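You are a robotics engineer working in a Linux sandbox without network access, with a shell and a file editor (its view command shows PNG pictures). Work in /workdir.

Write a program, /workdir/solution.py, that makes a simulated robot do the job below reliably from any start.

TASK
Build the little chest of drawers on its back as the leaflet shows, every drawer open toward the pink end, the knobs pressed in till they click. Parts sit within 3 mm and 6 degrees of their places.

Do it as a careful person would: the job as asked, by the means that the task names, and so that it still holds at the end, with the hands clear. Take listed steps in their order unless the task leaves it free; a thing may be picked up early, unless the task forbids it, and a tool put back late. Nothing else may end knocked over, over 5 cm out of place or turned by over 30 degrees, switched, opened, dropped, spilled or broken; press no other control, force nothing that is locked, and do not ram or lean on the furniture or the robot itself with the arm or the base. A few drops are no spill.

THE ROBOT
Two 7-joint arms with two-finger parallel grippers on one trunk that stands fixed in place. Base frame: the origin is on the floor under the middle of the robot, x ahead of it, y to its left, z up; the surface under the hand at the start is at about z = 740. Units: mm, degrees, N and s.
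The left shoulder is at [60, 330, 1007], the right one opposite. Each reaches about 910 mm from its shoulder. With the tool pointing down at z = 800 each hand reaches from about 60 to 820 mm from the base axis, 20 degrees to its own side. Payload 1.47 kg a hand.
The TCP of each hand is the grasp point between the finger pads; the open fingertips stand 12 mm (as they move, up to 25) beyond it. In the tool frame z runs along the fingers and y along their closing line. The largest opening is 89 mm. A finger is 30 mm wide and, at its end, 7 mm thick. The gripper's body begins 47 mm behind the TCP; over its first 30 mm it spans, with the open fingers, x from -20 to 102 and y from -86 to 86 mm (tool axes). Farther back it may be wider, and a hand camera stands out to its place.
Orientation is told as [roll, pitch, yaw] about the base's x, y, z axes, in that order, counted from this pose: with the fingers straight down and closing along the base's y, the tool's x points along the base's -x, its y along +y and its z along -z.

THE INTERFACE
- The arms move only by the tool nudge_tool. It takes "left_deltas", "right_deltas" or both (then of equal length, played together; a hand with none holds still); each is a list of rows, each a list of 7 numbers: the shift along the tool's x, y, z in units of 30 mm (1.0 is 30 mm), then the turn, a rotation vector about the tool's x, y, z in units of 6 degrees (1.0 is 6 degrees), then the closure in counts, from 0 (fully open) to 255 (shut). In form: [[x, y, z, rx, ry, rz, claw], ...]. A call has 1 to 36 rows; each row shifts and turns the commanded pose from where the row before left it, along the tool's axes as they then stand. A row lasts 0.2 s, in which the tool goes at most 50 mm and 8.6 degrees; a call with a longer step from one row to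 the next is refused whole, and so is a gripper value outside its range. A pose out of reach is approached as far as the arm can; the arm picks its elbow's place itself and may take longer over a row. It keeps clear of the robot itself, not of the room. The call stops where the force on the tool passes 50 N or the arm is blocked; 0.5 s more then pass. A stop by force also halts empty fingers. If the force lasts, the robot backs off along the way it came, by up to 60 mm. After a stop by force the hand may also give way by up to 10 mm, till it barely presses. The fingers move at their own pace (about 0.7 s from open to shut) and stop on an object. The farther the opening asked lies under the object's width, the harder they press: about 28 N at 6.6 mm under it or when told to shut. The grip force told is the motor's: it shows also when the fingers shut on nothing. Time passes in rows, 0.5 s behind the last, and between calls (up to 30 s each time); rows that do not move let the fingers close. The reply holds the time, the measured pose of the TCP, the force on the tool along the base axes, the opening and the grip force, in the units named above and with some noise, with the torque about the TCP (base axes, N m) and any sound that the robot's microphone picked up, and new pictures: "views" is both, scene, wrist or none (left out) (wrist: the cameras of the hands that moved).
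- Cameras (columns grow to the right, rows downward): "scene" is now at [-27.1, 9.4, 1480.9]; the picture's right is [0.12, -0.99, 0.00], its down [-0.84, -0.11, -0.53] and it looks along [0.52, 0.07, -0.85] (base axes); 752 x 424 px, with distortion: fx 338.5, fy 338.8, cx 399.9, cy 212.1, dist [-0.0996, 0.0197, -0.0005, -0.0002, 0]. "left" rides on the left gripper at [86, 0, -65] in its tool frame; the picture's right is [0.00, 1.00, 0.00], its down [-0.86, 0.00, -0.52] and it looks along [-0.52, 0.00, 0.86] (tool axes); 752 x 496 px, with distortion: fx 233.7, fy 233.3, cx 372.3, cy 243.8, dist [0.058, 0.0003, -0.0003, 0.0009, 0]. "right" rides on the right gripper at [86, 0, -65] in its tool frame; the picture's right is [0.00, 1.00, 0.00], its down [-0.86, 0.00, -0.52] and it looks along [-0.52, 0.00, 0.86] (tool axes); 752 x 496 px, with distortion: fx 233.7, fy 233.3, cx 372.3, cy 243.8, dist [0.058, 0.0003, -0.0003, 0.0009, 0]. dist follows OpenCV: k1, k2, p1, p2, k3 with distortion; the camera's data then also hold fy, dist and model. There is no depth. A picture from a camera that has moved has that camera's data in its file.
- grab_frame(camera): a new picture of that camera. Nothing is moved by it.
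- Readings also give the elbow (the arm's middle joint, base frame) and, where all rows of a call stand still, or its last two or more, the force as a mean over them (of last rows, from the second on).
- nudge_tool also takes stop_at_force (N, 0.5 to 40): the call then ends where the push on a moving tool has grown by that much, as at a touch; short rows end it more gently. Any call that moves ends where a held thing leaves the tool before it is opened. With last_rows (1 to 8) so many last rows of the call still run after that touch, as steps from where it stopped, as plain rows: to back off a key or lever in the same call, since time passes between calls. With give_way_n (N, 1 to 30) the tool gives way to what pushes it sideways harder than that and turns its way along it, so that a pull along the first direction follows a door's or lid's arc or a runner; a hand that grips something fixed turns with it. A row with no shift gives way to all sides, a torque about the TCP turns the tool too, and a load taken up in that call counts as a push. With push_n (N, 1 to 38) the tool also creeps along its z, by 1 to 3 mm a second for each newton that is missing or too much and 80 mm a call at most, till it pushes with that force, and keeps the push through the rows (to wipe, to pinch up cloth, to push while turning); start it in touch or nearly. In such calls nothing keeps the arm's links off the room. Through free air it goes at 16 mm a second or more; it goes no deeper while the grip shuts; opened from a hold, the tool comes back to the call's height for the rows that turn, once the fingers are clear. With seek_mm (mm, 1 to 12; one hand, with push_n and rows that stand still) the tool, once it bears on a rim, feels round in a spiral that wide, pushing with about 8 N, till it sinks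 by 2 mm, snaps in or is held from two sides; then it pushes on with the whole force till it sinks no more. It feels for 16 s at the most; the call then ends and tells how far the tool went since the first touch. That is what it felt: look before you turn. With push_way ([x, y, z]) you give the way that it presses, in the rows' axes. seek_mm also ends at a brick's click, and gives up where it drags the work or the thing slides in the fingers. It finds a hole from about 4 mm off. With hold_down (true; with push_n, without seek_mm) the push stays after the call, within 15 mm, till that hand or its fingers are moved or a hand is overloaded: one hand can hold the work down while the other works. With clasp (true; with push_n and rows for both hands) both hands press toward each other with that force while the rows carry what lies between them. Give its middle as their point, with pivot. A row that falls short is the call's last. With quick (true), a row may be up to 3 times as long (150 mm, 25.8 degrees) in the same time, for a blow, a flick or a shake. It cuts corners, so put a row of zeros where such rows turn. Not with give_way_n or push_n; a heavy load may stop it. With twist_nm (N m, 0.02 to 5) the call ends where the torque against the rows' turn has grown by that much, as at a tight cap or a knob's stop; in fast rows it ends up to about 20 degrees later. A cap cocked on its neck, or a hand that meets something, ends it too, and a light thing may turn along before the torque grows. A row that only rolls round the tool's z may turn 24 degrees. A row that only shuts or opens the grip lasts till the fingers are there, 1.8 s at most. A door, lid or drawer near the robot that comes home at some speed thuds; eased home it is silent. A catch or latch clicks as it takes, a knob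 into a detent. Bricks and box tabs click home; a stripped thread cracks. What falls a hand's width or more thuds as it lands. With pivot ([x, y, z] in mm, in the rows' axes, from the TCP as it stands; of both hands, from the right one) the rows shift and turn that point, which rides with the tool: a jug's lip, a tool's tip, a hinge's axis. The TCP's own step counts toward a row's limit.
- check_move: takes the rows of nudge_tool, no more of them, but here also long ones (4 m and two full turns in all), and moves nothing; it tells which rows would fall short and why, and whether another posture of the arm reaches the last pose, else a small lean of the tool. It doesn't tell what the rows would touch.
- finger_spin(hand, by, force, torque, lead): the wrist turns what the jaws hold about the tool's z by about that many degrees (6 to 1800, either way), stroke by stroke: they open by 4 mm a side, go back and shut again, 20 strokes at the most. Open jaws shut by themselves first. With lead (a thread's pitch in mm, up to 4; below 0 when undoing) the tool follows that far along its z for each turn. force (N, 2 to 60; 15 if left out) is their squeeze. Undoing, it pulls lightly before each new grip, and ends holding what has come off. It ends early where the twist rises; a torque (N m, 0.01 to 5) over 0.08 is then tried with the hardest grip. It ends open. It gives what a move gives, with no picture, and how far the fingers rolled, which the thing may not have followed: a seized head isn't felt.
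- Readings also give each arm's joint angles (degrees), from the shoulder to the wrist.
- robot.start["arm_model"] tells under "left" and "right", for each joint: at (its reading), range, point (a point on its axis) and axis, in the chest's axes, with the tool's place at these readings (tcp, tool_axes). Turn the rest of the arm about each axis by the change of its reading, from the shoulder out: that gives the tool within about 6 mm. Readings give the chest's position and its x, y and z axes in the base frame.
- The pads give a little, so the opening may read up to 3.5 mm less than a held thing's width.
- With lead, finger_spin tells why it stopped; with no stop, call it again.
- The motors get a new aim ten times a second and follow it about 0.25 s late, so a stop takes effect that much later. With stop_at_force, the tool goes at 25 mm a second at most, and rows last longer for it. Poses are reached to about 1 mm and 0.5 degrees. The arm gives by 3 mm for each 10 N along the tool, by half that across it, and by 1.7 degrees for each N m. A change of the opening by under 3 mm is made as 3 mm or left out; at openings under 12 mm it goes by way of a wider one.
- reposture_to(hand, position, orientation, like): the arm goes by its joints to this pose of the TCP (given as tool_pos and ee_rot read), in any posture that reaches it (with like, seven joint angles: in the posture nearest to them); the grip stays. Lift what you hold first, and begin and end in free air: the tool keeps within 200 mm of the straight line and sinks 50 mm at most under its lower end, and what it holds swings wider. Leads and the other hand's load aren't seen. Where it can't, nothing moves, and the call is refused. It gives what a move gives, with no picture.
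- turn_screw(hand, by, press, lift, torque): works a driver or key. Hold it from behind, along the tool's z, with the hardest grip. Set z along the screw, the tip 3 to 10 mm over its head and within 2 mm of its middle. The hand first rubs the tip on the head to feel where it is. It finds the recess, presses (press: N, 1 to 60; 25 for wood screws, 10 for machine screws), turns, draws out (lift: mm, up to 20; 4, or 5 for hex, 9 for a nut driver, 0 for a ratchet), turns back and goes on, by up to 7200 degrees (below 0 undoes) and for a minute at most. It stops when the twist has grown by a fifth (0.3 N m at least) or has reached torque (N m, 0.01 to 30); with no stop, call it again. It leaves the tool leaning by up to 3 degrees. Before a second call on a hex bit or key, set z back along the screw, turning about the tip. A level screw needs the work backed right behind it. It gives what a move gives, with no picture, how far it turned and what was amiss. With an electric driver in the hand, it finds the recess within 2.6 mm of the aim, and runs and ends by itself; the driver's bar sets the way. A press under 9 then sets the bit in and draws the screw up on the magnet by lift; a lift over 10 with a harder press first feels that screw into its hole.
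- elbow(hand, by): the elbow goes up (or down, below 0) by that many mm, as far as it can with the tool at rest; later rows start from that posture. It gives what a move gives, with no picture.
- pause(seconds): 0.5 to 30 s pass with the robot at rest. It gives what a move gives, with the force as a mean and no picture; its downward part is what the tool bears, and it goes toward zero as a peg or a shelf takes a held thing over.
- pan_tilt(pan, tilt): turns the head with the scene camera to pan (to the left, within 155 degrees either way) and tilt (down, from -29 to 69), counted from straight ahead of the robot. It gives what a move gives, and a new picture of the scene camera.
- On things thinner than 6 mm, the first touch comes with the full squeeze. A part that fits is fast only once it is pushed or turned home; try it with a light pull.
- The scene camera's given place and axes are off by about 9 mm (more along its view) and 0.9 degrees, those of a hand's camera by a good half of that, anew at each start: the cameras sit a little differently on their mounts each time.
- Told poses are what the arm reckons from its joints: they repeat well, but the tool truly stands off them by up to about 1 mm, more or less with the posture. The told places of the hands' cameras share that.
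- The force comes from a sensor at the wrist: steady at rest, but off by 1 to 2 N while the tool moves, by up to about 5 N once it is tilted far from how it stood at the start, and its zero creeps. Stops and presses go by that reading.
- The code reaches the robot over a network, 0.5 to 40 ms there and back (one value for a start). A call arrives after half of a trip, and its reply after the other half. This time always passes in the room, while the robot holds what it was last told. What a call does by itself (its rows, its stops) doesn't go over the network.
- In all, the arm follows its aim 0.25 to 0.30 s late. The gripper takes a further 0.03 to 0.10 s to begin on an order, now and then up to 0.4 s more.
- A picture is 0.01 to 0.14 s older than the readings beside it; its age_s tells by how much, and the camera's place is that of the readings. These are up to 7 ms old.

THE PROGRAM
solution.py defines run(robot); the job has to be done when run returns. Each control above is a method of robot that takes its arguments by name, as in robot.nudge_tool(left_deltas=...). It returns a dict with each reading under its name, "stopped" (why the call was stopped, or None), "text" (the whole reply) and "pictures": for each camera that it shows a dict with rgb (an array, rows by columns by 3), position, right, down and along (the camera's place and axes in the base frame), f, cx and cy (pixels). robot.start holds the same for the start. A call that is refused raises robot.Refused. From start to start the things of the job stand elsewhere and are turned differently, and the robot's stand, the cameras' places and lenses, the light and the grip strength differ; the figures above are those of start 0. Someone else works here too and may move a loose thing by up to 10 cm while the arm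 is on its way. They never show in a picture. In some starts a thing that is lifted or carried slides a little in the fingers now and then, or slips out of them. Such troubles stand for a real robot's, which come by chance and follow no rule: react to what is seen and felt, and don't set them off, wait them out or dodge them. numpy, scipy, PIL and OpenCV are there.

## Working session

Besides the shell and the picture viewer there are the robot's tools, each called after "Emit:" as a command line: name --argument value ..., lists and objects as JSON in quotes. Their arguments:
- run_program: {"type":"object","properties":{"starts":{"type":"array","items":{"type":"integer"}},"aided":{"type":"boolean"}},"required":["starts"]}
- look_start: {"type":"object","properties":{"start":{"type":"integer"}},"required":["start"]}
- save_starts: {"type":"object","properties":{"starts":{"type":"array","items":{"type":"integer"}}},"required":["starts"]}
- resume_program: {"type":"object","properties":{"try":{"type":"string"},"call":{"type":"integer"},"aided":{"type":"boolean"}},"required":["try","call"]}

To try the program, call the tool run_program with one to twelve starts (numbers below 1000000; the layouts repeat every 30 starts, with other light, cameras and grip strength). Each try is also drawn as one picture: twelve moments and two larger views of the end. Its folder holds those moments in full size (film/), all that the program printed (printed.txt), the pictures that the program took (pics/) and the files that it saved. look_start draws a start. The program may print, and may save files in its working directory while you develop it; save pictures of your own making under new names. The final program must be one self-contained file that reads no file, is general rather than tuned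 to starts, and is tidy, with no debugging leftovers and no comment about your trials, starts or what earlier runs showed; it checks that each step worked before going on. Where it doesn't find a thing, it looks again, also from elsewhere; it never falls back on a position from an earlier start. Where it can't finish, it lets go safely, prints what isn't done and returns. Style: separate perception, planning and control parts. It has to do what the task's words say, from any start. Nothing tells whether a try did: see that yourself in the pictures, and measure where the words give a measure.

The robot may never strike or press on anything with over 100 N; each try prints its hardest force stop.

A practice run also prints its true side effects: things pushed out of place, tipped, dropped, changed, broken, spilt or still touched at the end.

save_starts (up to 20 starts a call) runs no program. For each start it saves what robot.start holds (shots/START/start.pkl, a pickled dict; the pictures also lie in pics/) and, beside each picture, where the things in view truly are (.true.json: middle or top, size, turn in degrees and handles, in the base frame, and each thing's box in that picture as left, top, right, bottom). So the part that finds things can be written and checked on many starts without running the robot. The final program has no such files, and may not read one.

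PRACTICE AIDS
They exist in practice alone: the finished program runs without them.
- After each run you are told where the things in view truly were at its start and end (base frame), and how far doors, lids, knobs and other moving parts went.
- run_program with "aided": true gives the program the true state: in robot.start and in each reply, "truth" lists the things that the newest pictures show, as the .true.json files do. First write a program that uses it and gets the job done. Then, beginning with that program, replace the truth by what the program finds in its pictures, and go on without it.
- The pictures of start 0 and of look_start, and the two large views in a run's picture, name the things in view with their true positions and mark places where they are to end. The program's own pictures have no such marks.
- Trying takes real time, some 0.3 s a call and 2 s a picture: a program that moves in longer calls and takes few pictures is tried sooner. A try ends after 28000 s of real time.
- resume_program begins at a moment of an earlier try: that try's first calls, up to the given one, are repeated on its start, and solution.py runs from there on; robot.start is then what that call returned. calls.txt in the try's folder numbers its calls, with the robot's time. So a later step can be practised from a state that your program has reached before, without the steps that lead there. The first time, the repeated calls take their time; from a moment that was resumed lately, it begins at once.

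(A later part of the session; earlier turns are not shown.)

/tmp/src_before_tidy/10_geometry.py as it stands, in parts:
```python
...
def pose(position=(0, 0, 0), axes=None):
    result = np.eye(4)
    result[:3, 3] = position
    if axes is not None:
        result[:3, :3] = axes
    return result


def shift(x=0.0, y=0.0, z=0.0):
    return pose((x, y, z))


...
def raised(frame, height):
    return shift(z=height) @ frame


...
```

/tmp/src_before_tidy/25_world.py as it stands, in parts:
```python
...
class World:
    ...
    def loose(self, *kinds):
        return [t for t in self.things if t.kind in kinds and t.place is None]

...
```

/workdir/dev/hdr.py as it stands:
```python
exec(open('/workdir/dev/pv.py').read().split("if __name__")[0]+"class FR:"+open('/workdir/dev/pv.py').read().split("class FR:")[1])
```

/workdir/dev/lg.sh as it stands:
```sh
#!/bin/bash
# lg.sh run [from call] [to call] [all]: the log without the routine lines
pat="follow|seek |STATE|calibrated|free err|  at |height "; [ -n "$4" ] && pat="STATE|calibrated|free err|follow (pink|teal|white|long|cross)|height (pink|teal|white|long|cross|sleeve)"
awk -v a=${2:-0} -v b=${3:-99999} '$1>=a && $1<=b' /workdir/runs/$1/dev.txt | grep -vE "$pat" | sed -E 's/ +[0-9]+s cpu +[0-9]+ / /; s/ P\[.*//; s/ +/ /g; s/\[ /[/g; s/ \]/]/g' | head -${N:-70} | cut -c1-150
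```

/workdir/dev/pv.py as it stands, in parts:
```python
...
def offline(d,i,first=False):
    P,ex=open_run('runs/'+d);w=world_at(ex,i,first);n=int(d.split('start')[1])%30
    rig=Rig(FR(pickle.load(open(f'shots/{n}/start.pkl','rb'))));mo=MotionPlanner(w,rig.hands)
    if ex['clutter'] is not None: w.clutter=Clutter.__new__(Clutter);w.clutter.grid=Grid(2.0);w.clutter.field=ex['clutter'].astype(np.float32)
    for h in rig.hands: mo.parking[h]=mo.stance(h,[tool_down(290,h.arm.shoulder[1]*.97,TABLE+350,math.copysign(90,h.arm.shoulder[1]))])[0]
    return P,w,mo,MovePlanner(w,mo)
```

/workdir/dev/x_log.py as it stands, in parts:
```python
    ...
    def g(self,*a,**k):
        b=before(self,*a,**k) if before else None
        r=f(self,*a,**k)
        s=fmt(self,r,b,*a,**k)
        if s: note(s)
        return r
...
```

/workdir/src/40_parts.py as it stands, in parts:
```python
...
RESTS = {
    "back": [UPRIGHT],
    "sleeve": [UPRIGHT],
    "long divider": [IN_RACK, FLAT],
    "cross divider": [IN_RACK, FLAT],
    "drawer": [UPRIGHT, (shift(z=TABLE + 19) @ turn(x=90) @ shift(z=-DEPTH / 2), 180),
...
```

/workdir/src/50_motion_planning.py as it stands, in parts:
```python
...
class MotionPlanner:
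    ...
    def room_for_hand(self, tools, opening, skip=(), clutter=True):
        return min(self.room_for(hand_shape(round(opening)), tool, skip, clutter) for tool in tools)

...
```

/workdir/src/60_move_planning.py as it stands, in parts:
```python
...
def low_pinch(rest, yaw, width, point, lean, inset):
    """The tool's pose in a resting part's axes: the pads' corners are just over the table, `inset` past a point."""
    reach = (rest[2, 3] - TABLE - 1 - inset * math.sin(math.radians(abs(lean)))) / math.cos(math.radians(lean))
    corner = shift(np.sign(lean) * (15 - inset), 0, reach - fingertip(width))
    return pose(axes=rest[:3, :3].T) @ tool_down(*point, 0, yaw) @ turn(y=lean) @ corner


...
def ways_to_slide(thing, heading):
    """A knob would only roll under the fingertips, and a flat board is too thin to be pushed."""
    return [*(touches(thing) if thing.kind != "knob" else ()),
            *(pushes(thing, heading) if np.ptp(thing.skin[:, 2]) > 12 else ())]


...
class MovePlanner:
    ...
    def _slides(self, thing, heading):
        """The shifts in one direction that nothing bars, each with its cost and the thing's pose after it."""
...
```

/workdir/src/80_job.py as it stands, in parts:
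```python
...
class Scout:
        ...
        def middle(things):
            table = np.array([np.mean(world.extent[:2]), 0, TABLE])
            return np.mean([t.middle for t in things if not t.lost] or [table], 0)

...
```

```bash
cd /workdir && cat dev/hdr.py - > dev/t3.py <<'E'
for run,i in (('052_start134',158),('040_start14',60)):
    P,w,mo,pl=offline(run,i)
    k=[t for t in w.loose('knob') if t.middle[1]>250][0]
    lying=RESTS['knob'][0][0]
    for yaw,pt in ((78,(6.5,1.35)),(102,(6.5,-1.35))):
      for about in (0,180):
        print(yaw,about,[round(float(mo.room_for_hand([k.pose@low_pinch(lying,yaw+about,22.7,pt,lean,inset)],30,[k])),1) for lean, inset in ((2, 15), (12, 4), (-12, 4), (28, 5), (-26, 5), (42, 4.5),(4,4),(-4,4))])
    for hd in (90,270):
        s=list(pl._slides(k,hd));G=ways_to_slide(k,hd)
        for dx in (0,3,6):
            print(hd,dx,len(s),[round(float(mo.room_for_hand([shift(x=dx)@raised(k.pose@g.tool,1)],0,[k])),1) for g in G] if s else '')
E
python3 dev/t3.py; N=30 dev/lg.sh 041_start14 563 580 all;  N=30 dev/lg.sh 040_start14 584 600 all | head -12
```

```text
78 0 [-7.4, -8.8, -5.1, -21.4, -5.3, -53.2, -9.9, -7.0]
78 180 [-23.5, -10.2, -40.4, -5.5, -63.5, -7.7, -28.0, -26.3]
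102 0 [-3.3, -7.5, -0.6, -19.5, -4.0, -54.3, -9.9, 0.7]
102 180 [-22.4, -8.7, -39.8, -4.3, -55.3, -5.5, -27.5, -25.0]
90 0 9 [-22.5, -1.4, 1.9, -67.4, -2.6, -4.0, -6.7, -7.4, -3.5, -43.2, -5.5, -5.5, -5.5, -4.1, -5.5, -5.5, -2.4, -2.4, -5.5, -5.3]
90 3 9 [-25.1, 0.7, 0.3, -70.0, -2.1, -4.0, -8.8, -6.7, -3.5, -45.8, -2.5, -2.5, -2.5, -2.5, -3.6, -2.5, -2.5, -2.5, -2.5, -2.5]
90 6 9 [-27.8, 1.6, -2.3, -72.3, 0.2, -1.7, -11.4, -7.8, -2.2, -48.4, -0.7, -2.1, -2.1, -1.5, -6.2, -0.3, -0.6, -0.6, -3.2, -4.3]
270 0 14 [-4.0, -7.2, -7.4, -3.5, -31.9, -23.1, -2.1, 1.5, -31.6, -3.2, -5.5, -5.5, -5.5, -5.5, -5.5, -5.5, -5.5, -5.5, -5.5, -5.5]
270 3 14 [-4.0, -9.8, -6.7, -3.5, -34.5, -25.8, 0.7, -1.2, -31.7, -2.1, -2.5, -2.5, -2.5, -2.5, -3.1, -2.5, -2.5, -2.5, -2.5, -2.5]
270 6 14 [-1.7, -12.4, -8.7, -2.2, -36.7, -28.4, -0.1, -3.6, -31.8, 0.2, -2.0, -2.4, -2.3, 0.5, -5.7, -2.1, 0.5, 0.5, -3.1, 0.5]
78 0 [-9.1, -8.8, -6.1, -20.6, -5.3, -54.5, -9.9, -8.0]
78 180 [-22.3, -9.1, -39.1, -5.5, -61.8, -7.7, -26.6, -25.2]
102 0 [-3.3, -7.5, -1.5, -20.7, -4.0, -53.7, -9.9, -0.6]
102 180 [-23.7, -10.0, -39.7, -4.3, -62.9, -5.5, -28.1, -25.6]
90 0 9 [-23.0, -2.2, 1.8, -68.0, -3.1, -4.0, -6.7, -7.5, -3.5, -43.7, -5.6, -5.6, -5.6, -4.1, -5.6, -5.6, -2.4, -2.6, -5.6, -5.6]
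90 3 9 [-25.6, 0.7, -0.2, -70.4, -2.2, -4.0, -9.3, -6.7, -3.5, -46.3, -2.6, -2.6, -2.6, -2.6, -4.0, -2.6, -2.6, -2.6, -2.6, -2.6]
90 6 9 [-28.3, 1.0, -2.8, -72.9, 0.2, -1.8, -11.9, -8.3, -1.8, -48.9, -1.2, -2.5, -2.6, -2.2, -6.7, -0.8, -1.2, -1.2, -3.7, -4.9]
270 0 14 [-4.0, -7.6, -7.4, -3.5, -32.4, -23.6, -2.1, 1.1, -30.9, -3.1, -5.6, -5.6, -5.6, -5.6, -5.6, -5.6, -5.6, -5.6, -5.6, -5.6]
270 3 14 [-4.0, -10.2, -6.7, -3.5, -35.0, -26.2, 0.7, -1.5, -31.0, -2.2, -2.6, -2.6, -2.6, -2.6, -3.6, -2.6, -2.6, -2.6, -2.6, -2.6]
270 6 14 [-1.7, -12.8, -9.1, -2.2, -37.2, -28.8, -0.4, -4.0, -31.1, 0.2, -2.3, -2.8, -2.8, 0.4, -6.2, -2.4, 0.4, 0.4, -3.6, 0.4]
 563 p117 PLAN drag knob [739.96 285.16 747.] left g- c20.6 spot [741.2 441.54 747.]
 567 p117 at left [748. 263. 830.] q[28. 43. -27. 90. 28. 32. -10.]
 568 p117 shut 0.0 g22.2
 584 p123 anyhow knob True [740.5 285.52 747.] up[1. 0. 0.] terr [0.5 0.52 0.] 1.0
 584 p123 PLAN drag knob [740.5 285.52 747.] left g- c15.1 spot [741.52 391.94 747.]
 586 p123 at left [741. 289. 838.] q[29. 62. -51. 60. 45. 76. -105.]
 587 p123 shut 0.0 g21.3
 589 p123 guard 2 stop err[-0.12 -0.28 4.1 -0.1 0. -0.1] F[0.2 -0.1 1.4]
 591 p123 press 8 {'rows': 6, 'along': array([-0., 100., 0.])} d[2.6 98.8 -13.9] F[-1.2 -4.4 8.8]
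```

```bash
cd /workdir && N=45 dev/lg.sh 052_start133 215 338 all | grep -vE "follow sleeve" | head -50; echo; N=24 dev/lg.sh 052_start132 520 625 all | grep -vE "follow sleeve"
```

```text
 217 p58 PLAN build in pink drawer [317.89 -1.17 770.] right g0 c0.0 place [-29.5 -43.] 0
 219 p58 at right [318. -1. 867.] q[46. -1. 6. 136. -0. 45. -136.]
 226 p60 shut 53.0 g16.5
 230 p60 at right [535. 115. 910.] q[43. 40. 0. 70. 0. 70. -8.]
 231 p61 held1 pink drawer d[-0.13 -0.22 0.49 -0.14 -0.98 0.13] terr [-0.04 -0.38 -0.99] 0.2
 233 p62 held1 pink drawer d[-0.42 -0.23 0.18 -0.12 -0.28 0.15] terr [-0.5 -0.64 -1.27] 0.0
 241 p63 PLAN build in white drawer [445. -133.62 770.] right g0 c0.0 place [29.5 0.] 0
 242 p63 at right [445. -134. 867.] q[31. 1. -4. 134. 0. 46. -82.]
 249 p65 shut 53.4 g19.3
 252 p65 at right [462. 118. 910.] q[47. 28. 2. 88. -1. 63. -2.]
 253 p66 held1 white drawer d[-0.33 -0.56 1.01 0.06 -1.61 0.43] terr [-0.37 -0.84 -1.21] 0.2
 255 p67 held1 white drawer d[-0.09 0.11 0.23 0.09 -0.03 0.17] terr [-0.11 -0.63 -0.94] 0.5
 258 p67 guard 5 stop err[0.01 0.09 4.76 0.3 -0.19 -0.23] F[0.2 -0.2 1.1]
 262 p68 PLAN build in pink drawer [477.36 -53.63 770.] right g0 c0.0 place [29.5 -43.] 0
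 263 p68 at right [477. -54. 867.] q[35. 13. -1. 119. 0. 49. 38.]
 270 p70 shut 53.0 g18.9
 273 p70 at right [489. 152. 910.] q[47. 38. 2. 73. -1. 69. -2.]
 274 p71 held1 pink drawer d[1.02 0.6 -0.29 0. -0.45 0.02] terr [1.67 -0.16 0.49] 0.7
 276 p72 held1 pink drawer d[-0.05 0.05 -0.16 0.04 -0.03 0.09] terr [1.69 0.27 0.46] 0.1
 278 p72 guard 3 stop err[-0.17 0.11 4.47 -0.13 0.04 0.05] F[0.2 -0.2 0.9]
 280 p73 held1 pink drawer d[0.19 0.01 -0.12 -0.02 0.1 0.08] terr [2.33 0.43 0.08] 0.5
 282 p73 guard 3 stop err[-0.12 0.4 4.9 0.12 -0. 0.19] F[0.2 -0.1 1.2]
 284 p74 held1 pink drawer d[0.33 -0.1 -0.05 0.04 0. 0.06] terr [2.16 0.87 0.74] 0.4
 286 p74 guard 3 stop err[0.19 -0.08 4.65 -0.1 -0. -0.14] F[0.3 -0.1 1.3]
 288 p75 held1 pink drawer d[-0.14 0.05 0.08 -0.06 -0.02 0.06] terr [2.16 0.83 1.15] -0.1
 290 p75 guard 3 stop err[-0.14 -0.3 4.86 0.2 -0.11 0.08] F[0.1 0. 1.1]
 292 p76 held1 pink drawer d[-0.23 -0.08 -0.11 0.05 -0.05 0.03] terr [2.04 1.12 1.17] 0.4
 294 p76 guard 3 stop err[0.07 0.2 4.68 0.08 -0.19 0.17] F[0.2 -0.1 0.8]
 296 p77 held1 pink drawer d[0.25 0.2 0.06 0.01 -0. 0.06] terr [1.83 0.68 0.81] 0.3
 298 p77 guard 3 stop err[0.06 0.06 4.72 -0.11 -0.2 0.16] F[0.3 0.1 1.1]
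 300 p78 held1 pink drawer d[-0.05 -0.29 0.04 -0.01 0.03 0.05] terr [2.39 0.53 0.87] 0.2

 521 p106 follow knob True m0.83 d0.6/0.0 terr [0.22 -0.38 0.] 1.0 
 523 p107 follow knob True m0.81 d0.3/0.0 terr [0.22 -0.08 0.] 1.0 
 526 p107 shut 14.1 g24.0
 530 p107 at right [487. 163. 872.] q[24. 53. 5. 83. 80. 84. -135.]
 531 p108 held1 knob d[0.04 -0.34 0.31 -0. -0. -0.] terr [-0.51 1.13 -0.88] 90.0
 533 p109 held1 knob d[-0.02 -0.1 -0.17 -0. -0. -0.] terr [-0.21 0.73 -1.08] 90.0
 536 p109 HEARD ['snap']
 536 p109 STOP nudge_tool stopped in row 3 (right hand): it sank and bears again, or is held from two sides; the commanded pose is now the measured on
 536 p109 press 15 {'seek_mm': 2} d[0.3 0.6 -2.3] F[-0.2 0. 2.3]
 539 p109 PLAN build in knob [626.7 232.68 747.] left g0 c2.1 place [-29.5 -43.] 180
 541 p109 at left [644. 215. 827.] q[11. 37. 2. 87. -6. 62. -30.]
 543 p110 follow knob True m0.77 d1.2/8.0 terr [-2.4 1.08 0.] 4.0 
 545 p111 follow knob True m0.65 d0.7/16.0 terr [-3.9 0.48 0.] 12.0 
 548 p111 shut 14.1 g23.4
 552 p111 at left [563. 160. 872.] q[48. 63. -11. 64. -49. 114. 134.]
 553 p112 held1 knob d[-0.22 1.1 -1.78 0. 0. 0.] terr [0.73 -1.3 -1.13] 90.0
 555 p113 held1 knob d[0.04 -0.25 0.3 0. 0. -0.] terr [0.57 -0.8 -0.63] 90.0
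 557 p113 guard 3 stop err[-0.06 -0.1 5.05 0. 0.09 -0.27] F[-0.2 0.7 -1.1]
 559 p114 held1 knob d[-0.13 0. -1.04 0. 0. -0.] terr [-0.23 -2.15 0.64] 90.0
```

```bash
cd /workdir && cat src/45_tracking.py
```

```text
# ======================================================================================
# Perception: keeping track of the parts
# ======================================================================================


def spun(frame, shape, axis):
    """The pose turned half round one of its own axes, about the shape's middle."""
    return frame @ pose(shape.middle) @ turn(*(180 * np.eye(3)[axis])) @ pose(-shape.middle)


def face_unevenness(pictures, frame, side, screens):
    """How unevenly lit a drawer's big face is in its best view: an open side is uneven. None without such a view."""
    grid = np.stack(np.meshgrid(np.arange(-22, 23, 2.0), [19.0 * side], np.arange(8, 53, 2.0)), -1).reshape(-1, 3)
    points, middle = apply(frame, grid), apply(frame, grid.mean(0))
    sizes = [side * frame[:3, 1] @ (p.eye - middle) * p.focal[0] / ((p.eye - middle) ** 2).sum() for p in pictures]
    for k in np.argsort(sizes)[::-1]:
        if sizes[k] > 0.13 and pictures[k].shows(points, screens).all():
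            light = np.log(sample(pictures[k].smooth, pictures[k].project(points)).sum(1) + 6)
            light = cv2.blur(light.reshape(23, 23), (3, 3)).ravel()
            plane = np.c_[np.ones(len(grid)), grid[:, ::2]]
            return float(np.std(light - plane @ np.linalg.lstsq(plane, light, rcond=None)[0]))
    return None


def shows_hole(pictures, frame, screens):
    """Whether the drawer's face that should have the hole has it; None if no picture looks at that face."""
    angles = np.arange(8) * math.pi / 4
    ring = np.c_[np.cos(angles), np.sin(angles), np.zeros(8)]
    spots = np.array([(x, y, DEPTH) for x in (-1.5, 0, 1.5) for y in (-1.5, 0, 1.5)])
    face = apply(frame, DEPTH * UP)
    sizes = [frame[:3, 2] @ (p.eye - face) * p.focal[0] / ((p.eye - face) ** 2).sum() * p.shows(face[None], screens)[0]
             for p in pictures]
    if max(sizes, default=0) < 0.3:
        return None
    picture = pictures[int(np.argmax(sizes))]

    def light(points):
        return sample(picture.smooth, picture.project(apply(frame, points))).sum(-1)

    return bool((light(spots) / light(spots[:, None] + 6 * ring).min(1)).min() < 0.85)


def slot_contrast(pictures, kind, frame, screens):
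    """How much a divider's slots stand out from its face where that pose has them, at best; None without a view."""
    (places, (low, high)), contrasts = SLOTS[kind], []
    for picture, place in itertools.product(pictures, places):
        eye = apply(inverse(frame), picture.eye) - (place, 0, (low + high) / 2)
        grid = np.meshgrid(place + np.arange(-8, 8.1), [1.5 * np.sign(eye[1])], np.arange(low + 4, high - 3, 2))
        points = apply(frame, np.stack(grid, -1)[0])
        seen = picture.shows(points.reshape(-1, 3), screens).reshape(points.shape[:2]).all(0)
        if abs(eye[1]) * picture.focal[0] / (eye @ eye) > 0.35 and seen.sum() > 5:
            light = np.log(sample(picture.smooth, picture.project(points[:, seen])) + 6)
            left, middle, right = light[:-12], light[6:-6], light[12:]
            excess = np.linalg.norm(middle - np.clip(middle, np.minimum(left, right), np.maximum(left, right)), axis=2)
            contrasts.append(np.median(excess, 1).max())
    return max(contrasts, default=None)


class Tracker:
    """Keeps the world's things in line with the pictures."""

    def __init__(self, world):
        self.world = world

    def _mates(self, thing):
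        """The things that move with this one."""
        return [thing] if thing.place is None else self.world.chest

    def _screens(self, thing, frame):
        """What may hide a thing that has this pose."""
        middle, screens = apply(frame, thing.shape.middle), Boxes()
        for mate in self._mates(thing):
            if mate is not thing:
                screens += mate.shape.boxes.moved(frame @ inverse(thing.pose) @ mate.pose)
        above = middle[2] - 3 if thing.kind == "knob" else -math.inf
        return (screens + self.world.solids(self._mates(thing), near=middle, above=above)).grown(-0.2)

    def _fit(self, thing, frame, pictures, wide=1.0):
        """Slides and turns a pose, at its height, to where the pictures show the thing. Also how well they agree."""
        shape, screens = thing.shape, self._screens(thing, frame)
        views = nearest_views(pictures, apply(frame, shape.middle), 4, 0.7 * shape.half[1])
        if thing.kind == "knob":
            def match(start, reach, yaws, cell):
                yaws = yaws if abs(frame[2, 2]) < 0.5 else [0]
                return match_silhouette(views[:3], shape, paints_of("knob"), start, reach, yaws, screens, cell)

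            alike, turned = (match(frame, 6 * wide, yaws, 0.6) for yaws in (range(-24, 25, 12), range(36, 325, 12)))
            return match(turned[0] if turned[1] > alike[1] + 0.06 else alike[0], 2, range(-10, 11, 2), 0.3)
        swing = wide * min(5.0, 170 / np.linalg.norm(shape.half))
        ranges = {0: (3 * wide, 0.75 * wide), 1: (3 * wide, 0.75 * wide), 5: (swing, swing / 4)}
        if thing.kind in DIVIDERS and frame[2, 2] > 0.99:
            pivot, spread = frame, (3, 3, 0.01, 2, 0, 3)
        else:
            pivot, spread = pose(apply(frame, shape.middle)), (3, 3, 0.01, 0, 0, 3)
        return fit_pose(views, shape, search_pose(views, shape, frame, pivot, ranges, screens), pivot, spread, screens)

    def _fit_freely(self, thing, frame, witnesses):
        """Refines a pose in all six ways. Also gives how well edges and paint agree with it."""
        pictures, shape, screens = [w.picture for w in witnesses], thing.shape, self._screens(thing, frame)
        if thing.kind == "knob":
            return self._fit(thing, frame, pictures)
        frame, merit = fit_pose(pictures, shape, self._turned_right(thing, frame, pictures),
                                pose(apply(frame, shape.middle)), [3] * 6, screens)
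        paint, seen = np.sum([w.paint_at(apply(frame, shape.core)) for w in witnesses], (0, 2))
        return levelled(frame, shape), merit * paint / max(seen, 0.4 * len(shape.core))

    def _turned_right(self, thing, frame, pictures):
        """Of the poses with the same silhouette, the one that the details show; in doubt, the nearest to the last."""
        shape, screens = thing.shape, self.world.solids([thing], coarse=True).grown(2)
        options = [frame, spun(frame, shape, 2)]
        options += [spun(option, shape, 1) for option in options]

        def merit(option):
            nearness = -gap(option, thing.pose)[1] / 1000
            if thing.kind == "drawer":
                mouth, bottom = (face_unevenness(pictures, option, side, screens) for side in (-1, 1))
                holes = [shows_hole(pictures, end, screens) for end in (option, spun(option, shape, 1))]
                votes = [0 if u is None else np.clip((u - 0.065) / 0.03, -1, 1) for u in (mouth, bottom)]
                votes += [0 if h is None else 2 * h - 1 for h in holes]
                return np.dot(votes, (1, -1, 1, -1)) + nearness
            if thing.kind in DIVIDERS:
                contrast = slot_contrast(pictures, thing.kind, option, self._screens(thing, option).grown(1))
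                return 5 * max((contrast or 0) - 0.07, 0) + nearness
            return option[2, 2] + nearness

        return frame if thing.kind == "knob" else max(options, key=merit)

    def _moved(self, thing, frame):
        """Takes over a new pose; what is built together moves together."""
        motion = frame @ inverse(thing.pose)
        if gap(frame, thing.pose)[0] > 8:
            thing.missed = []
        for part in self._mates(thing):
            part.pose, part.lost = rigid(motion @ part.pose), False

    def _looks(self, thing):
        """The shape and the paints by which a thing's silhouette is known."""
        if thing.place is None or thing.kind == "back":
            return thing.shape, paints_of(thing.kind, thing.colour)
        return Shape(thing.shape.hull, []), ["blue", "board", "gold"] + list(ROWS)

    def in_view(self, thing, picture):
        """Whether nothing hides the place where the thing should be."""
        return sample(picture.open_pixels(self._screens(thing, thing.pose)), picture.project(thing.skin)).mean() > 0.85

    def upside_down(self, divider, picture):
        """Whether a divider's slots show on its other edge; or, if it has given trouble, are missing on theirs."""
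        own, other = (slot_contrast([picture], divider.kind, frame, self._screens(divider, frame).grown(1))
                      for frame in (divider.pose, spun(divider.pose, divider.shape, 1)))
        if other is None:
            return own is not None and own < 0.06 and divider.troubles > 0
        return other > 0.12 + (own or 0)

    def follow(self, thing, pictures):
        """Refines the pose of a thing that should be about where it was. Tells whether it is there."""
        frame, merit = self._fit(thing, thing.pose, pictures)
        if merit < 0.75 and thing.kind != "knob":
            views = nearest_views(pictures, thing.middle, 3)
            rough, score = match_silhouette(views, *self._looks(thing), thing.pose, 14,
                                            np.arange(-12, 13, 3), self.world.solids(self._mates(thing)).grown(1.5))
            if score > 0.2:
                frame, merit = max((frame, merit), self._fit(thing, rough, pictures), key=lambda fit: fit[1])
        if merit < (0.3 if thing.kind == "knob" else 0.42):
            return False
        lying = thing.kind in DIVIDERS and abs(frame[2, 2]) < 0.8
        self._moved(thing, self._turned_right(thing, frame, pictures) if thing.kind == "drawer" or lying else frame)
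        return True

    def candidates(self, thing, pictures, rests=None, tries=4):
        """Rough poses of a lost thing as it may rest on the table, as (score, pose), the best first."""
        if thing.place is not None:
            rests = [(shift(z=TABLE + thing.place[2, 3]), 180)]
        found = search(pictures, *self._looks(thing), rests or RESTS[thing.kind], self.world, self._mates(thing), tries)
        others = self.world.solids(self._mates(thing), coarse=True)
        return [(score, frame) for score, frame in found
                if score > 0.15 and others.distance(apply(frame, [thing.shape.middle]))[0] > 0]

    def seek(self, thing, pictures, rests=None):
        """Searches the whole table for a lost thing. Tells whether it was found."""
        fits = [(score, *self._fit(thing, frame, pictures, 1.4))
                for score, frame in self.candidates(thing, pictures, rests)[:4]]
        fits = [fit for fit in fits if fit[2] > (0.3 if thing.kind == "knob" else 0.45)]
        if fits:
            frame = max(fits, key=lambda fit: fit[2] * math.sqrt(fit[0]))[1]
            self._moved(thing, self._turned_right(thing, frame, pictures) if thing.place is None else
                        min(frame, spun(frame, thing.shape, 2), key=lambda option: gap(option, thing.pose)[1]))
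        return bool(fits)

    def seek_anyhow(self, thing, pictures, near, reach):
        """Searches round a place for a loose part, however it lies. Tells whether it was found."""
        known = self.world.solids([thing]).grown(-0.3)
        witnesses = [Witness(p, paints_of(thing.kind, thing.colour), known) for p in pictures]
        frames = knob_poses(witnesses, near, reach) if thing.kind == "knob" else \
            tumbled_poses(witnesses, thing.shape, near, reach)
        seats = {tuple(place[:2, 3]): self.world.seat(place) for place in self.world.places_for(thing)}
        slots = [self.world.rack.pose @ shift(0, k * RACK_PITCH, RACK_FLOOR) for k in (-1, 0, 1)]
        frames += [frame for frame in [*seats.values(), *(slots if thing.kind in DIVIDERS else ()), thing.pose]
                   if np.linalg.norm((frame[:3, 3] - near)[:2]) < reach]
        frames += [self._fit(thing, frame, pictures, 1.4)[0]
                   for _, frame in self.candidates(thing, pictures, tries=2)[:2]]
        frame, merit = max((self._fit_freely(thing, frame, witnesses) for frame in frames), key=lambda fit: fit[1],
                           default=(None, 0))
        if merit > 0.4:
            self._moved(thing, frame)
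        return merit > 0.4

    def seek_in_rack(self, dividers, pictures):
        """Finds these dividers side by side in their rack. Tells whether all of them were found."""
        others, best = self.world.solids(dividers).grown(1.5), (0.45 * len(dividers), None)
        for spot in rack_spots(pictures, self.world, others):
            boards = top_edges(nearest_views(pictures, spot, 3), spot, others, len(dividers) + 2)
            for order in itertools.permutations(boards, len(dividers)):
                scores, frames = zip(*(board[thing.kind] for board, thing in zip(order, dividers)))
                if all(side_by_side(*pair) for pair in itertools.combinations(frames, 2)):
                    best = max(best, (sum(scores), frames), key=lambda option: option[0])
            if best[0] > 0.6 * len(dividers):
                break
        for thing, frame in zip(dividers, best[1] or ()):
            self._moved(thing, frame)
        found = best[1] is not None and all([self.follow(thing, pictures) for thing in dividers])
        if found and len(dividers) == 3:
            middle = np.mean([thing.middle for thing in dividers], 0)
            self._moved(self.world.rack, flat_pose(*middle[:2], TABLE, yaw_of(dividers[0].pose)))
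        return found

    def glimpse(self, thing, pictures):
        """Places a standing thing roughly, by its silhouette alone."""
        for score, frame in self.candidates(thing, pictures, [UPRIGHT], 3)[:1]:
            if score > 0.3:
                self._moved(thing, frame)

    def follow_chest(self, pictures):
        """Refines the chest's pose, and then where the dividers stand in their play. Tells whether it is there."""
        if not self.follow(self.world.base, pictures):
            return False
        for part in self.world.chest:
            if part.kind in DIVIDERS:
                screens, seat = self.world.solids([part], near=part.middle).grown(-0.2), self.world.seat(part.place)
                part.pose = fit_pose(pictures, part.shape, seat, seat, (0, 0.3, 0, 0, 0, 0.25), screens)[0]
        return True

    def align(self, picture):
        """Turns a picture's camera so that it shows the chest where it is known to be: the arms disagree a little."""
        base = self.world.base
        screens, eye = self._screens(base, base.pose), picture.frame
        start = search_pose([picture], base.shape, base.pose, eye, {3: (1.2, 0.2), 4: (1.2, 0.2)}, screens)
        frame, merit = fit_pose([picture], base.shape, start, eye, (0.7, 0.7, 0.7, 1, 1, 0.3), screens, base.pose)
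        if merit > 0.5:
            picture.told = base.pose @ inverse(frame) @ picture.told

    def opening_for(self, thing, place, picture):
        """The seat of a part, moved to the middle of the opening that it has to go through."""
        seat = self.world.seat(place)
        if thing.kind == "knob":
            top = seat[:3, 3] - KNOB_COLLAR * UP
            drawer = min((t for t in self.world.chest if t.kind == "drawer"),
                         key=lambda t: np.linalg.norm(t.middle - top))
            pixel = find_hole(picture, top, 3)
            if pixel is not None and picture.shows(top[None], thing.shape.boxes.grown(2).moved(thing.pose))[0]:
                drawer.pose = pose(picture.on_level(pixel, top[2])[0] - apply(drawer.pose, DEPTH * UP)) @ drawer.pose
            return pose(apply(drawer.pose, (DEPTH + KNOB_COLLAR) * UP), seat[:3, :3])
        if thing.kind == "drawer":
            for part in self.world.chest:
                home = self.world.seat(part.place)
                if part.kind in DIVIDERS and abs(apply(inverse(home), seat[:3, 3])[1]) < 35:
                    offset = apply(inverse(part.pose), seat[:3, 3])[1] - apply(inverse(home), seat[:3, 3])[1]
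                    seat = pose(-offset / 2 * home[:3, 1]) @ seat
            seat = seat @ shift(x=math.copysign(0.2, place[0, 3]))
        return seat

    def height_over_seat(self, thing, pictures):
        """Fits a part that has been let go in the chest. Gives how high it stands; None if it isn't seen there."""
        seat = self.world.seat(thing.place)
        if thing.kind == "knob":
            others = self.world.solids([thing], above=seat[2, 3])
            scores = [match_silhouette([picture], thing.shape, paints_of("knob"), seat, 3, [0], others, 0.5)[1]
                      for picture in pictures]
            return 0.0 if max(scores) > 0.2 else None
        screens, fits = self.world.solids([thing], near=thing.middle).grown(-0.2), []
        for height in (0, 4, 8, 12, 16, 20):
            fits.append(fit_pose(pictures, thing.shape, raised(seat, height), seat, (0.4, 0.4, 30, 0.1, 0.1, 0.5),
                                 screens))
            if fits[-1][1] > 0.7:
                break
        frame, merit = max(fits, key=lambda fit: fit[1])
        return frame[2, 3] - seat[2, 3] if merit > 0.35 else None

    def held_pose(self, thing, pictures, opening):
        """Where a held thing truly is, as it may have slid or swung between the pads; where it was, if that is unclear.

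        The first picture is the holding hand's, which sees a board that it pinches only edge-on."""
        if thing.kind == "knob":
            fits = [match_silhouette(pictures, thing.shape, paints_of("knob"), thing.pose, reach, [0], Boxes(), 0.25)
                    for reach in (2.5, 7)]
            frame, score = fits[bool(fits[1][1] > fits[0][1] + 0.1)]
            sharper, merit = centred_on_top(pictures[0], frame) if frame[2, 2] > 0.9 else (None, 0)
            return sharper if merit > 0.5 else frame if score > 0.45 else thing.pose
        screens, watched = self.world.solids([thing], near=thing.middle).grown(-0.2), len(pictures) > 1
        pivot, free = pictures[0].tool @ shift(z=fingertip(opening) - 9), (2, 1, 2, 0.4, 2, 0.3)
        start = search_pose(pictures, thing.shape, thing.pose, pivot, {0: (1.5, 0.5), 1: (1.5, 0.5)}, screens)
        frame, merit = fit_pose(pictures, thing.shape, start, pivot, free if watched else (1, 1, 0.2, 0.4, 0.6, 0.3),
                                screens, thing.pose)
        if watched or merit < 0.7 and (thing.kind not in DIVIDERS or opening > 10):
            sliding, settling = {0: (9, 1), 2: (15, 1), 4: (16, 1)}, {0: (3, 1), 2: (6, 1), 3: (2, 1)}
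            starts = [search_pose(pictures[-1:], thing.shape, frame, pivot, sliding, screens)]
            if watched:     # a board that has slid to the fingertips may hang askew
                rolled = search_pose(pictures[:1], thing.shape, starts[0], pivot, {1: (2, 0.5), 3: (12, 1)}, screens)
                starts.append(search_pose(pictures, thing.shape, rolled, pivot, settling, screens))
            for start in starts:
                other = fit_pose(pictures, thing.shape, start, pivot, free, screens)
                if other[1] > merit + (0.03 if watched else 0.12):
                    frame, merit = other
        return frame if merit > 0.3 else thing.pose
```

```bash
cd /workdir && python3 dev/pv.py 052_start133 62,72 3 240,130,500,380 && cp v/a.png v/b.png; N=60 dev/lg.sh 052_start132 552 625 all | grep -E "held1" | cut -c1-90 | head -20; N=60 dev/lg.sh 052_start134 430 518 all | grep -E "held1|PLAN|shut" | cut -c1-90 | head -14;  python3 dev/pv.py 052_start132 109,113,114,120 4 322,250,422,390; python3 -c "
import cv2,numpy as np
a=cv2.imread('v/a.png');b=cv2.imread('v/b.png');w=max(a.shape[1],b.shape[1])
cv2.imwrite('v/a.png',np.vstack([cv2.copyMakeBorder(x,0,0,0,w-x.shape[1],0) for x in (b,a)]))"
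```

```text
 553 p112 held1 knob d[-0.22 1.1 -1.78 0. 0. 0.] terr [0.73 -1.3 -1.13] 90.0
 555 p113 held1 knob d[0.04 -0.25 0.3 0. 0. -0.] terr [0.57 -0.8 -0.63] 90.0
 559 p114 held1 knob d[-0.13 0. -1.04 0. 0. -0.] terr [-0.23 -2.15 0.64] 90.0
 563 p115 held1 knob d[-0. 0. -0. 0. 0. -0.] terr [0.42 -1.44 0.37] 90.0
 567 p116 held1 knob d[-0.1 0. -0.79 -0. 0. 0.] terr [0.19 -2.65 1.17] 90.0
 571 p117 held1 knob d[0.09 -0. 0.74 0. 0. -0.] terr [0.49 -2.1 0.62] 90.0
 575 p118 held1 knob d[-0. 0.25 -0. -0. 0. -0.] terr [0.51 -2.29 0.01] 90.0
 579 p119 held1 knob d[0.03 -0.3 0.2 -0. 0. 0.] terr [0.46 -1.9 0.22] 90.0
 583 p120 held1 knob d[-0.04 -0. -0.35 -0. 0. 0.] terr [0.68 -2.54 0.15] 90.0
 587 p121 held1 knob d[0.06 0.2 0.45 -0. 0. 0.] terr [0.65 -1.5 0.02] 90.0
 591 p122 held1 knob d[-0.01 -0.05 -0.05 0. 0. 0.] terr [0.4 -1.65 0.16] 90.0
 595 p123 held1 knob d[-0.02 -0.05 -0.2 -0. 0. -0.] terr [0.69 -2.04 0.46] 90.0
 599 p124 held1 knob d[0.06 0.2 0.45 -0. -0. 0.] terr [0.28 -1.73 -0.09] 89.9
 603 p125 held1 knob d[-0.04 -0.1 -0.3 0. -0. 0.] terr [1.06 -1.7 -0.27] 90.0
 607 p126 held1 knob d[-0.04 -0.3 -0.3 -0. -0. 0.] terr [0.29 -2.09 0.3] 90.0
 611 p127 held1 knob d[0.06 0. 0.45 -0. 0. -0.] terr [-0.01 -1.54 -0.25] 90.0
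 615 p128 held1 knob d[-0.03 0.2 -0.25 -0. -0. -0.] terr [0.75 -1.8 0.36] 90.0
 619 p129 held1 knob d[0.01 -0.05 0.05 -0. -0. 0.] terr [0.85 -1.34 0.46] 90.0
 623 p130 held1 knob d[0.02 0.2 0.2 -0. -0. 0.] terr [0.7 -1.85 0.17] 90.0
 440 p103 shut 14.1 g18.2
 446 p104 held1 knob d[-0.05 0.85 -0.43 -0. 0. -0.] terr [0.4 -0.48 0.39] 90.0
 448 p105 held1 knob d[0.01 0.44 0.11 -0. -0. -0.] terr [0.74 -0.56 0.25] 89.9
 452 p106 held1 knob d[-0.08 -0.33 -0.7 -0. 0. 0.] terr [0.34 -1.3 0.17] 90.0
 456 p107 held1 knob d[-0.04 -0.2 -0.33 -0. 0. 0.] terr [0.88 -1.92 1.27] 90.0
 460 p108 held1 knob d[0.06 0.02 0.53 0. -0. -0.] terr [1.02 -0.63 0.86] 90.0
 464 p109 held1 knob d[0. 0.2 0.02 0. 0. -0.] terr [0.47 -0.85 0.45] 90.0
 468 p110 held1 knob d[-0.06 0.08 -0.5 0. 0. -0.] terr [0.52 -1.44 0.35] 90.2
 472 p111 held1 knob d[0.05 -0.25 0.39 -0. 0. -0.] terr [0.9 -1.12 0.22] 90.0
 476 p112 held1 knob d[0.04 0.31 0.32 0. 0. 0.] terr [0.55 -1.19 0.27] 90.0
 480 p113 held1 knob d[0.02 -0.18 0.2 -0. -0. 0.] terr [0.75 -0.95 -0.15] 90.0
 484 p114 held1 knob d[-0. -0.09 -0.03 -0. 0. 0.] terr [0.58 -0.2 0.21] 90.0
 488 p115 held1 knob d[0.03 0.06 0.28 0. -0. -0.] terr [0.57 -0.83 -0.] 89.9
 492 p116 held1 knob d[-0.06 0.08 -0.5 -0. 0. 0.] terr [1.17 -1.13 0.31] 89.9
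```

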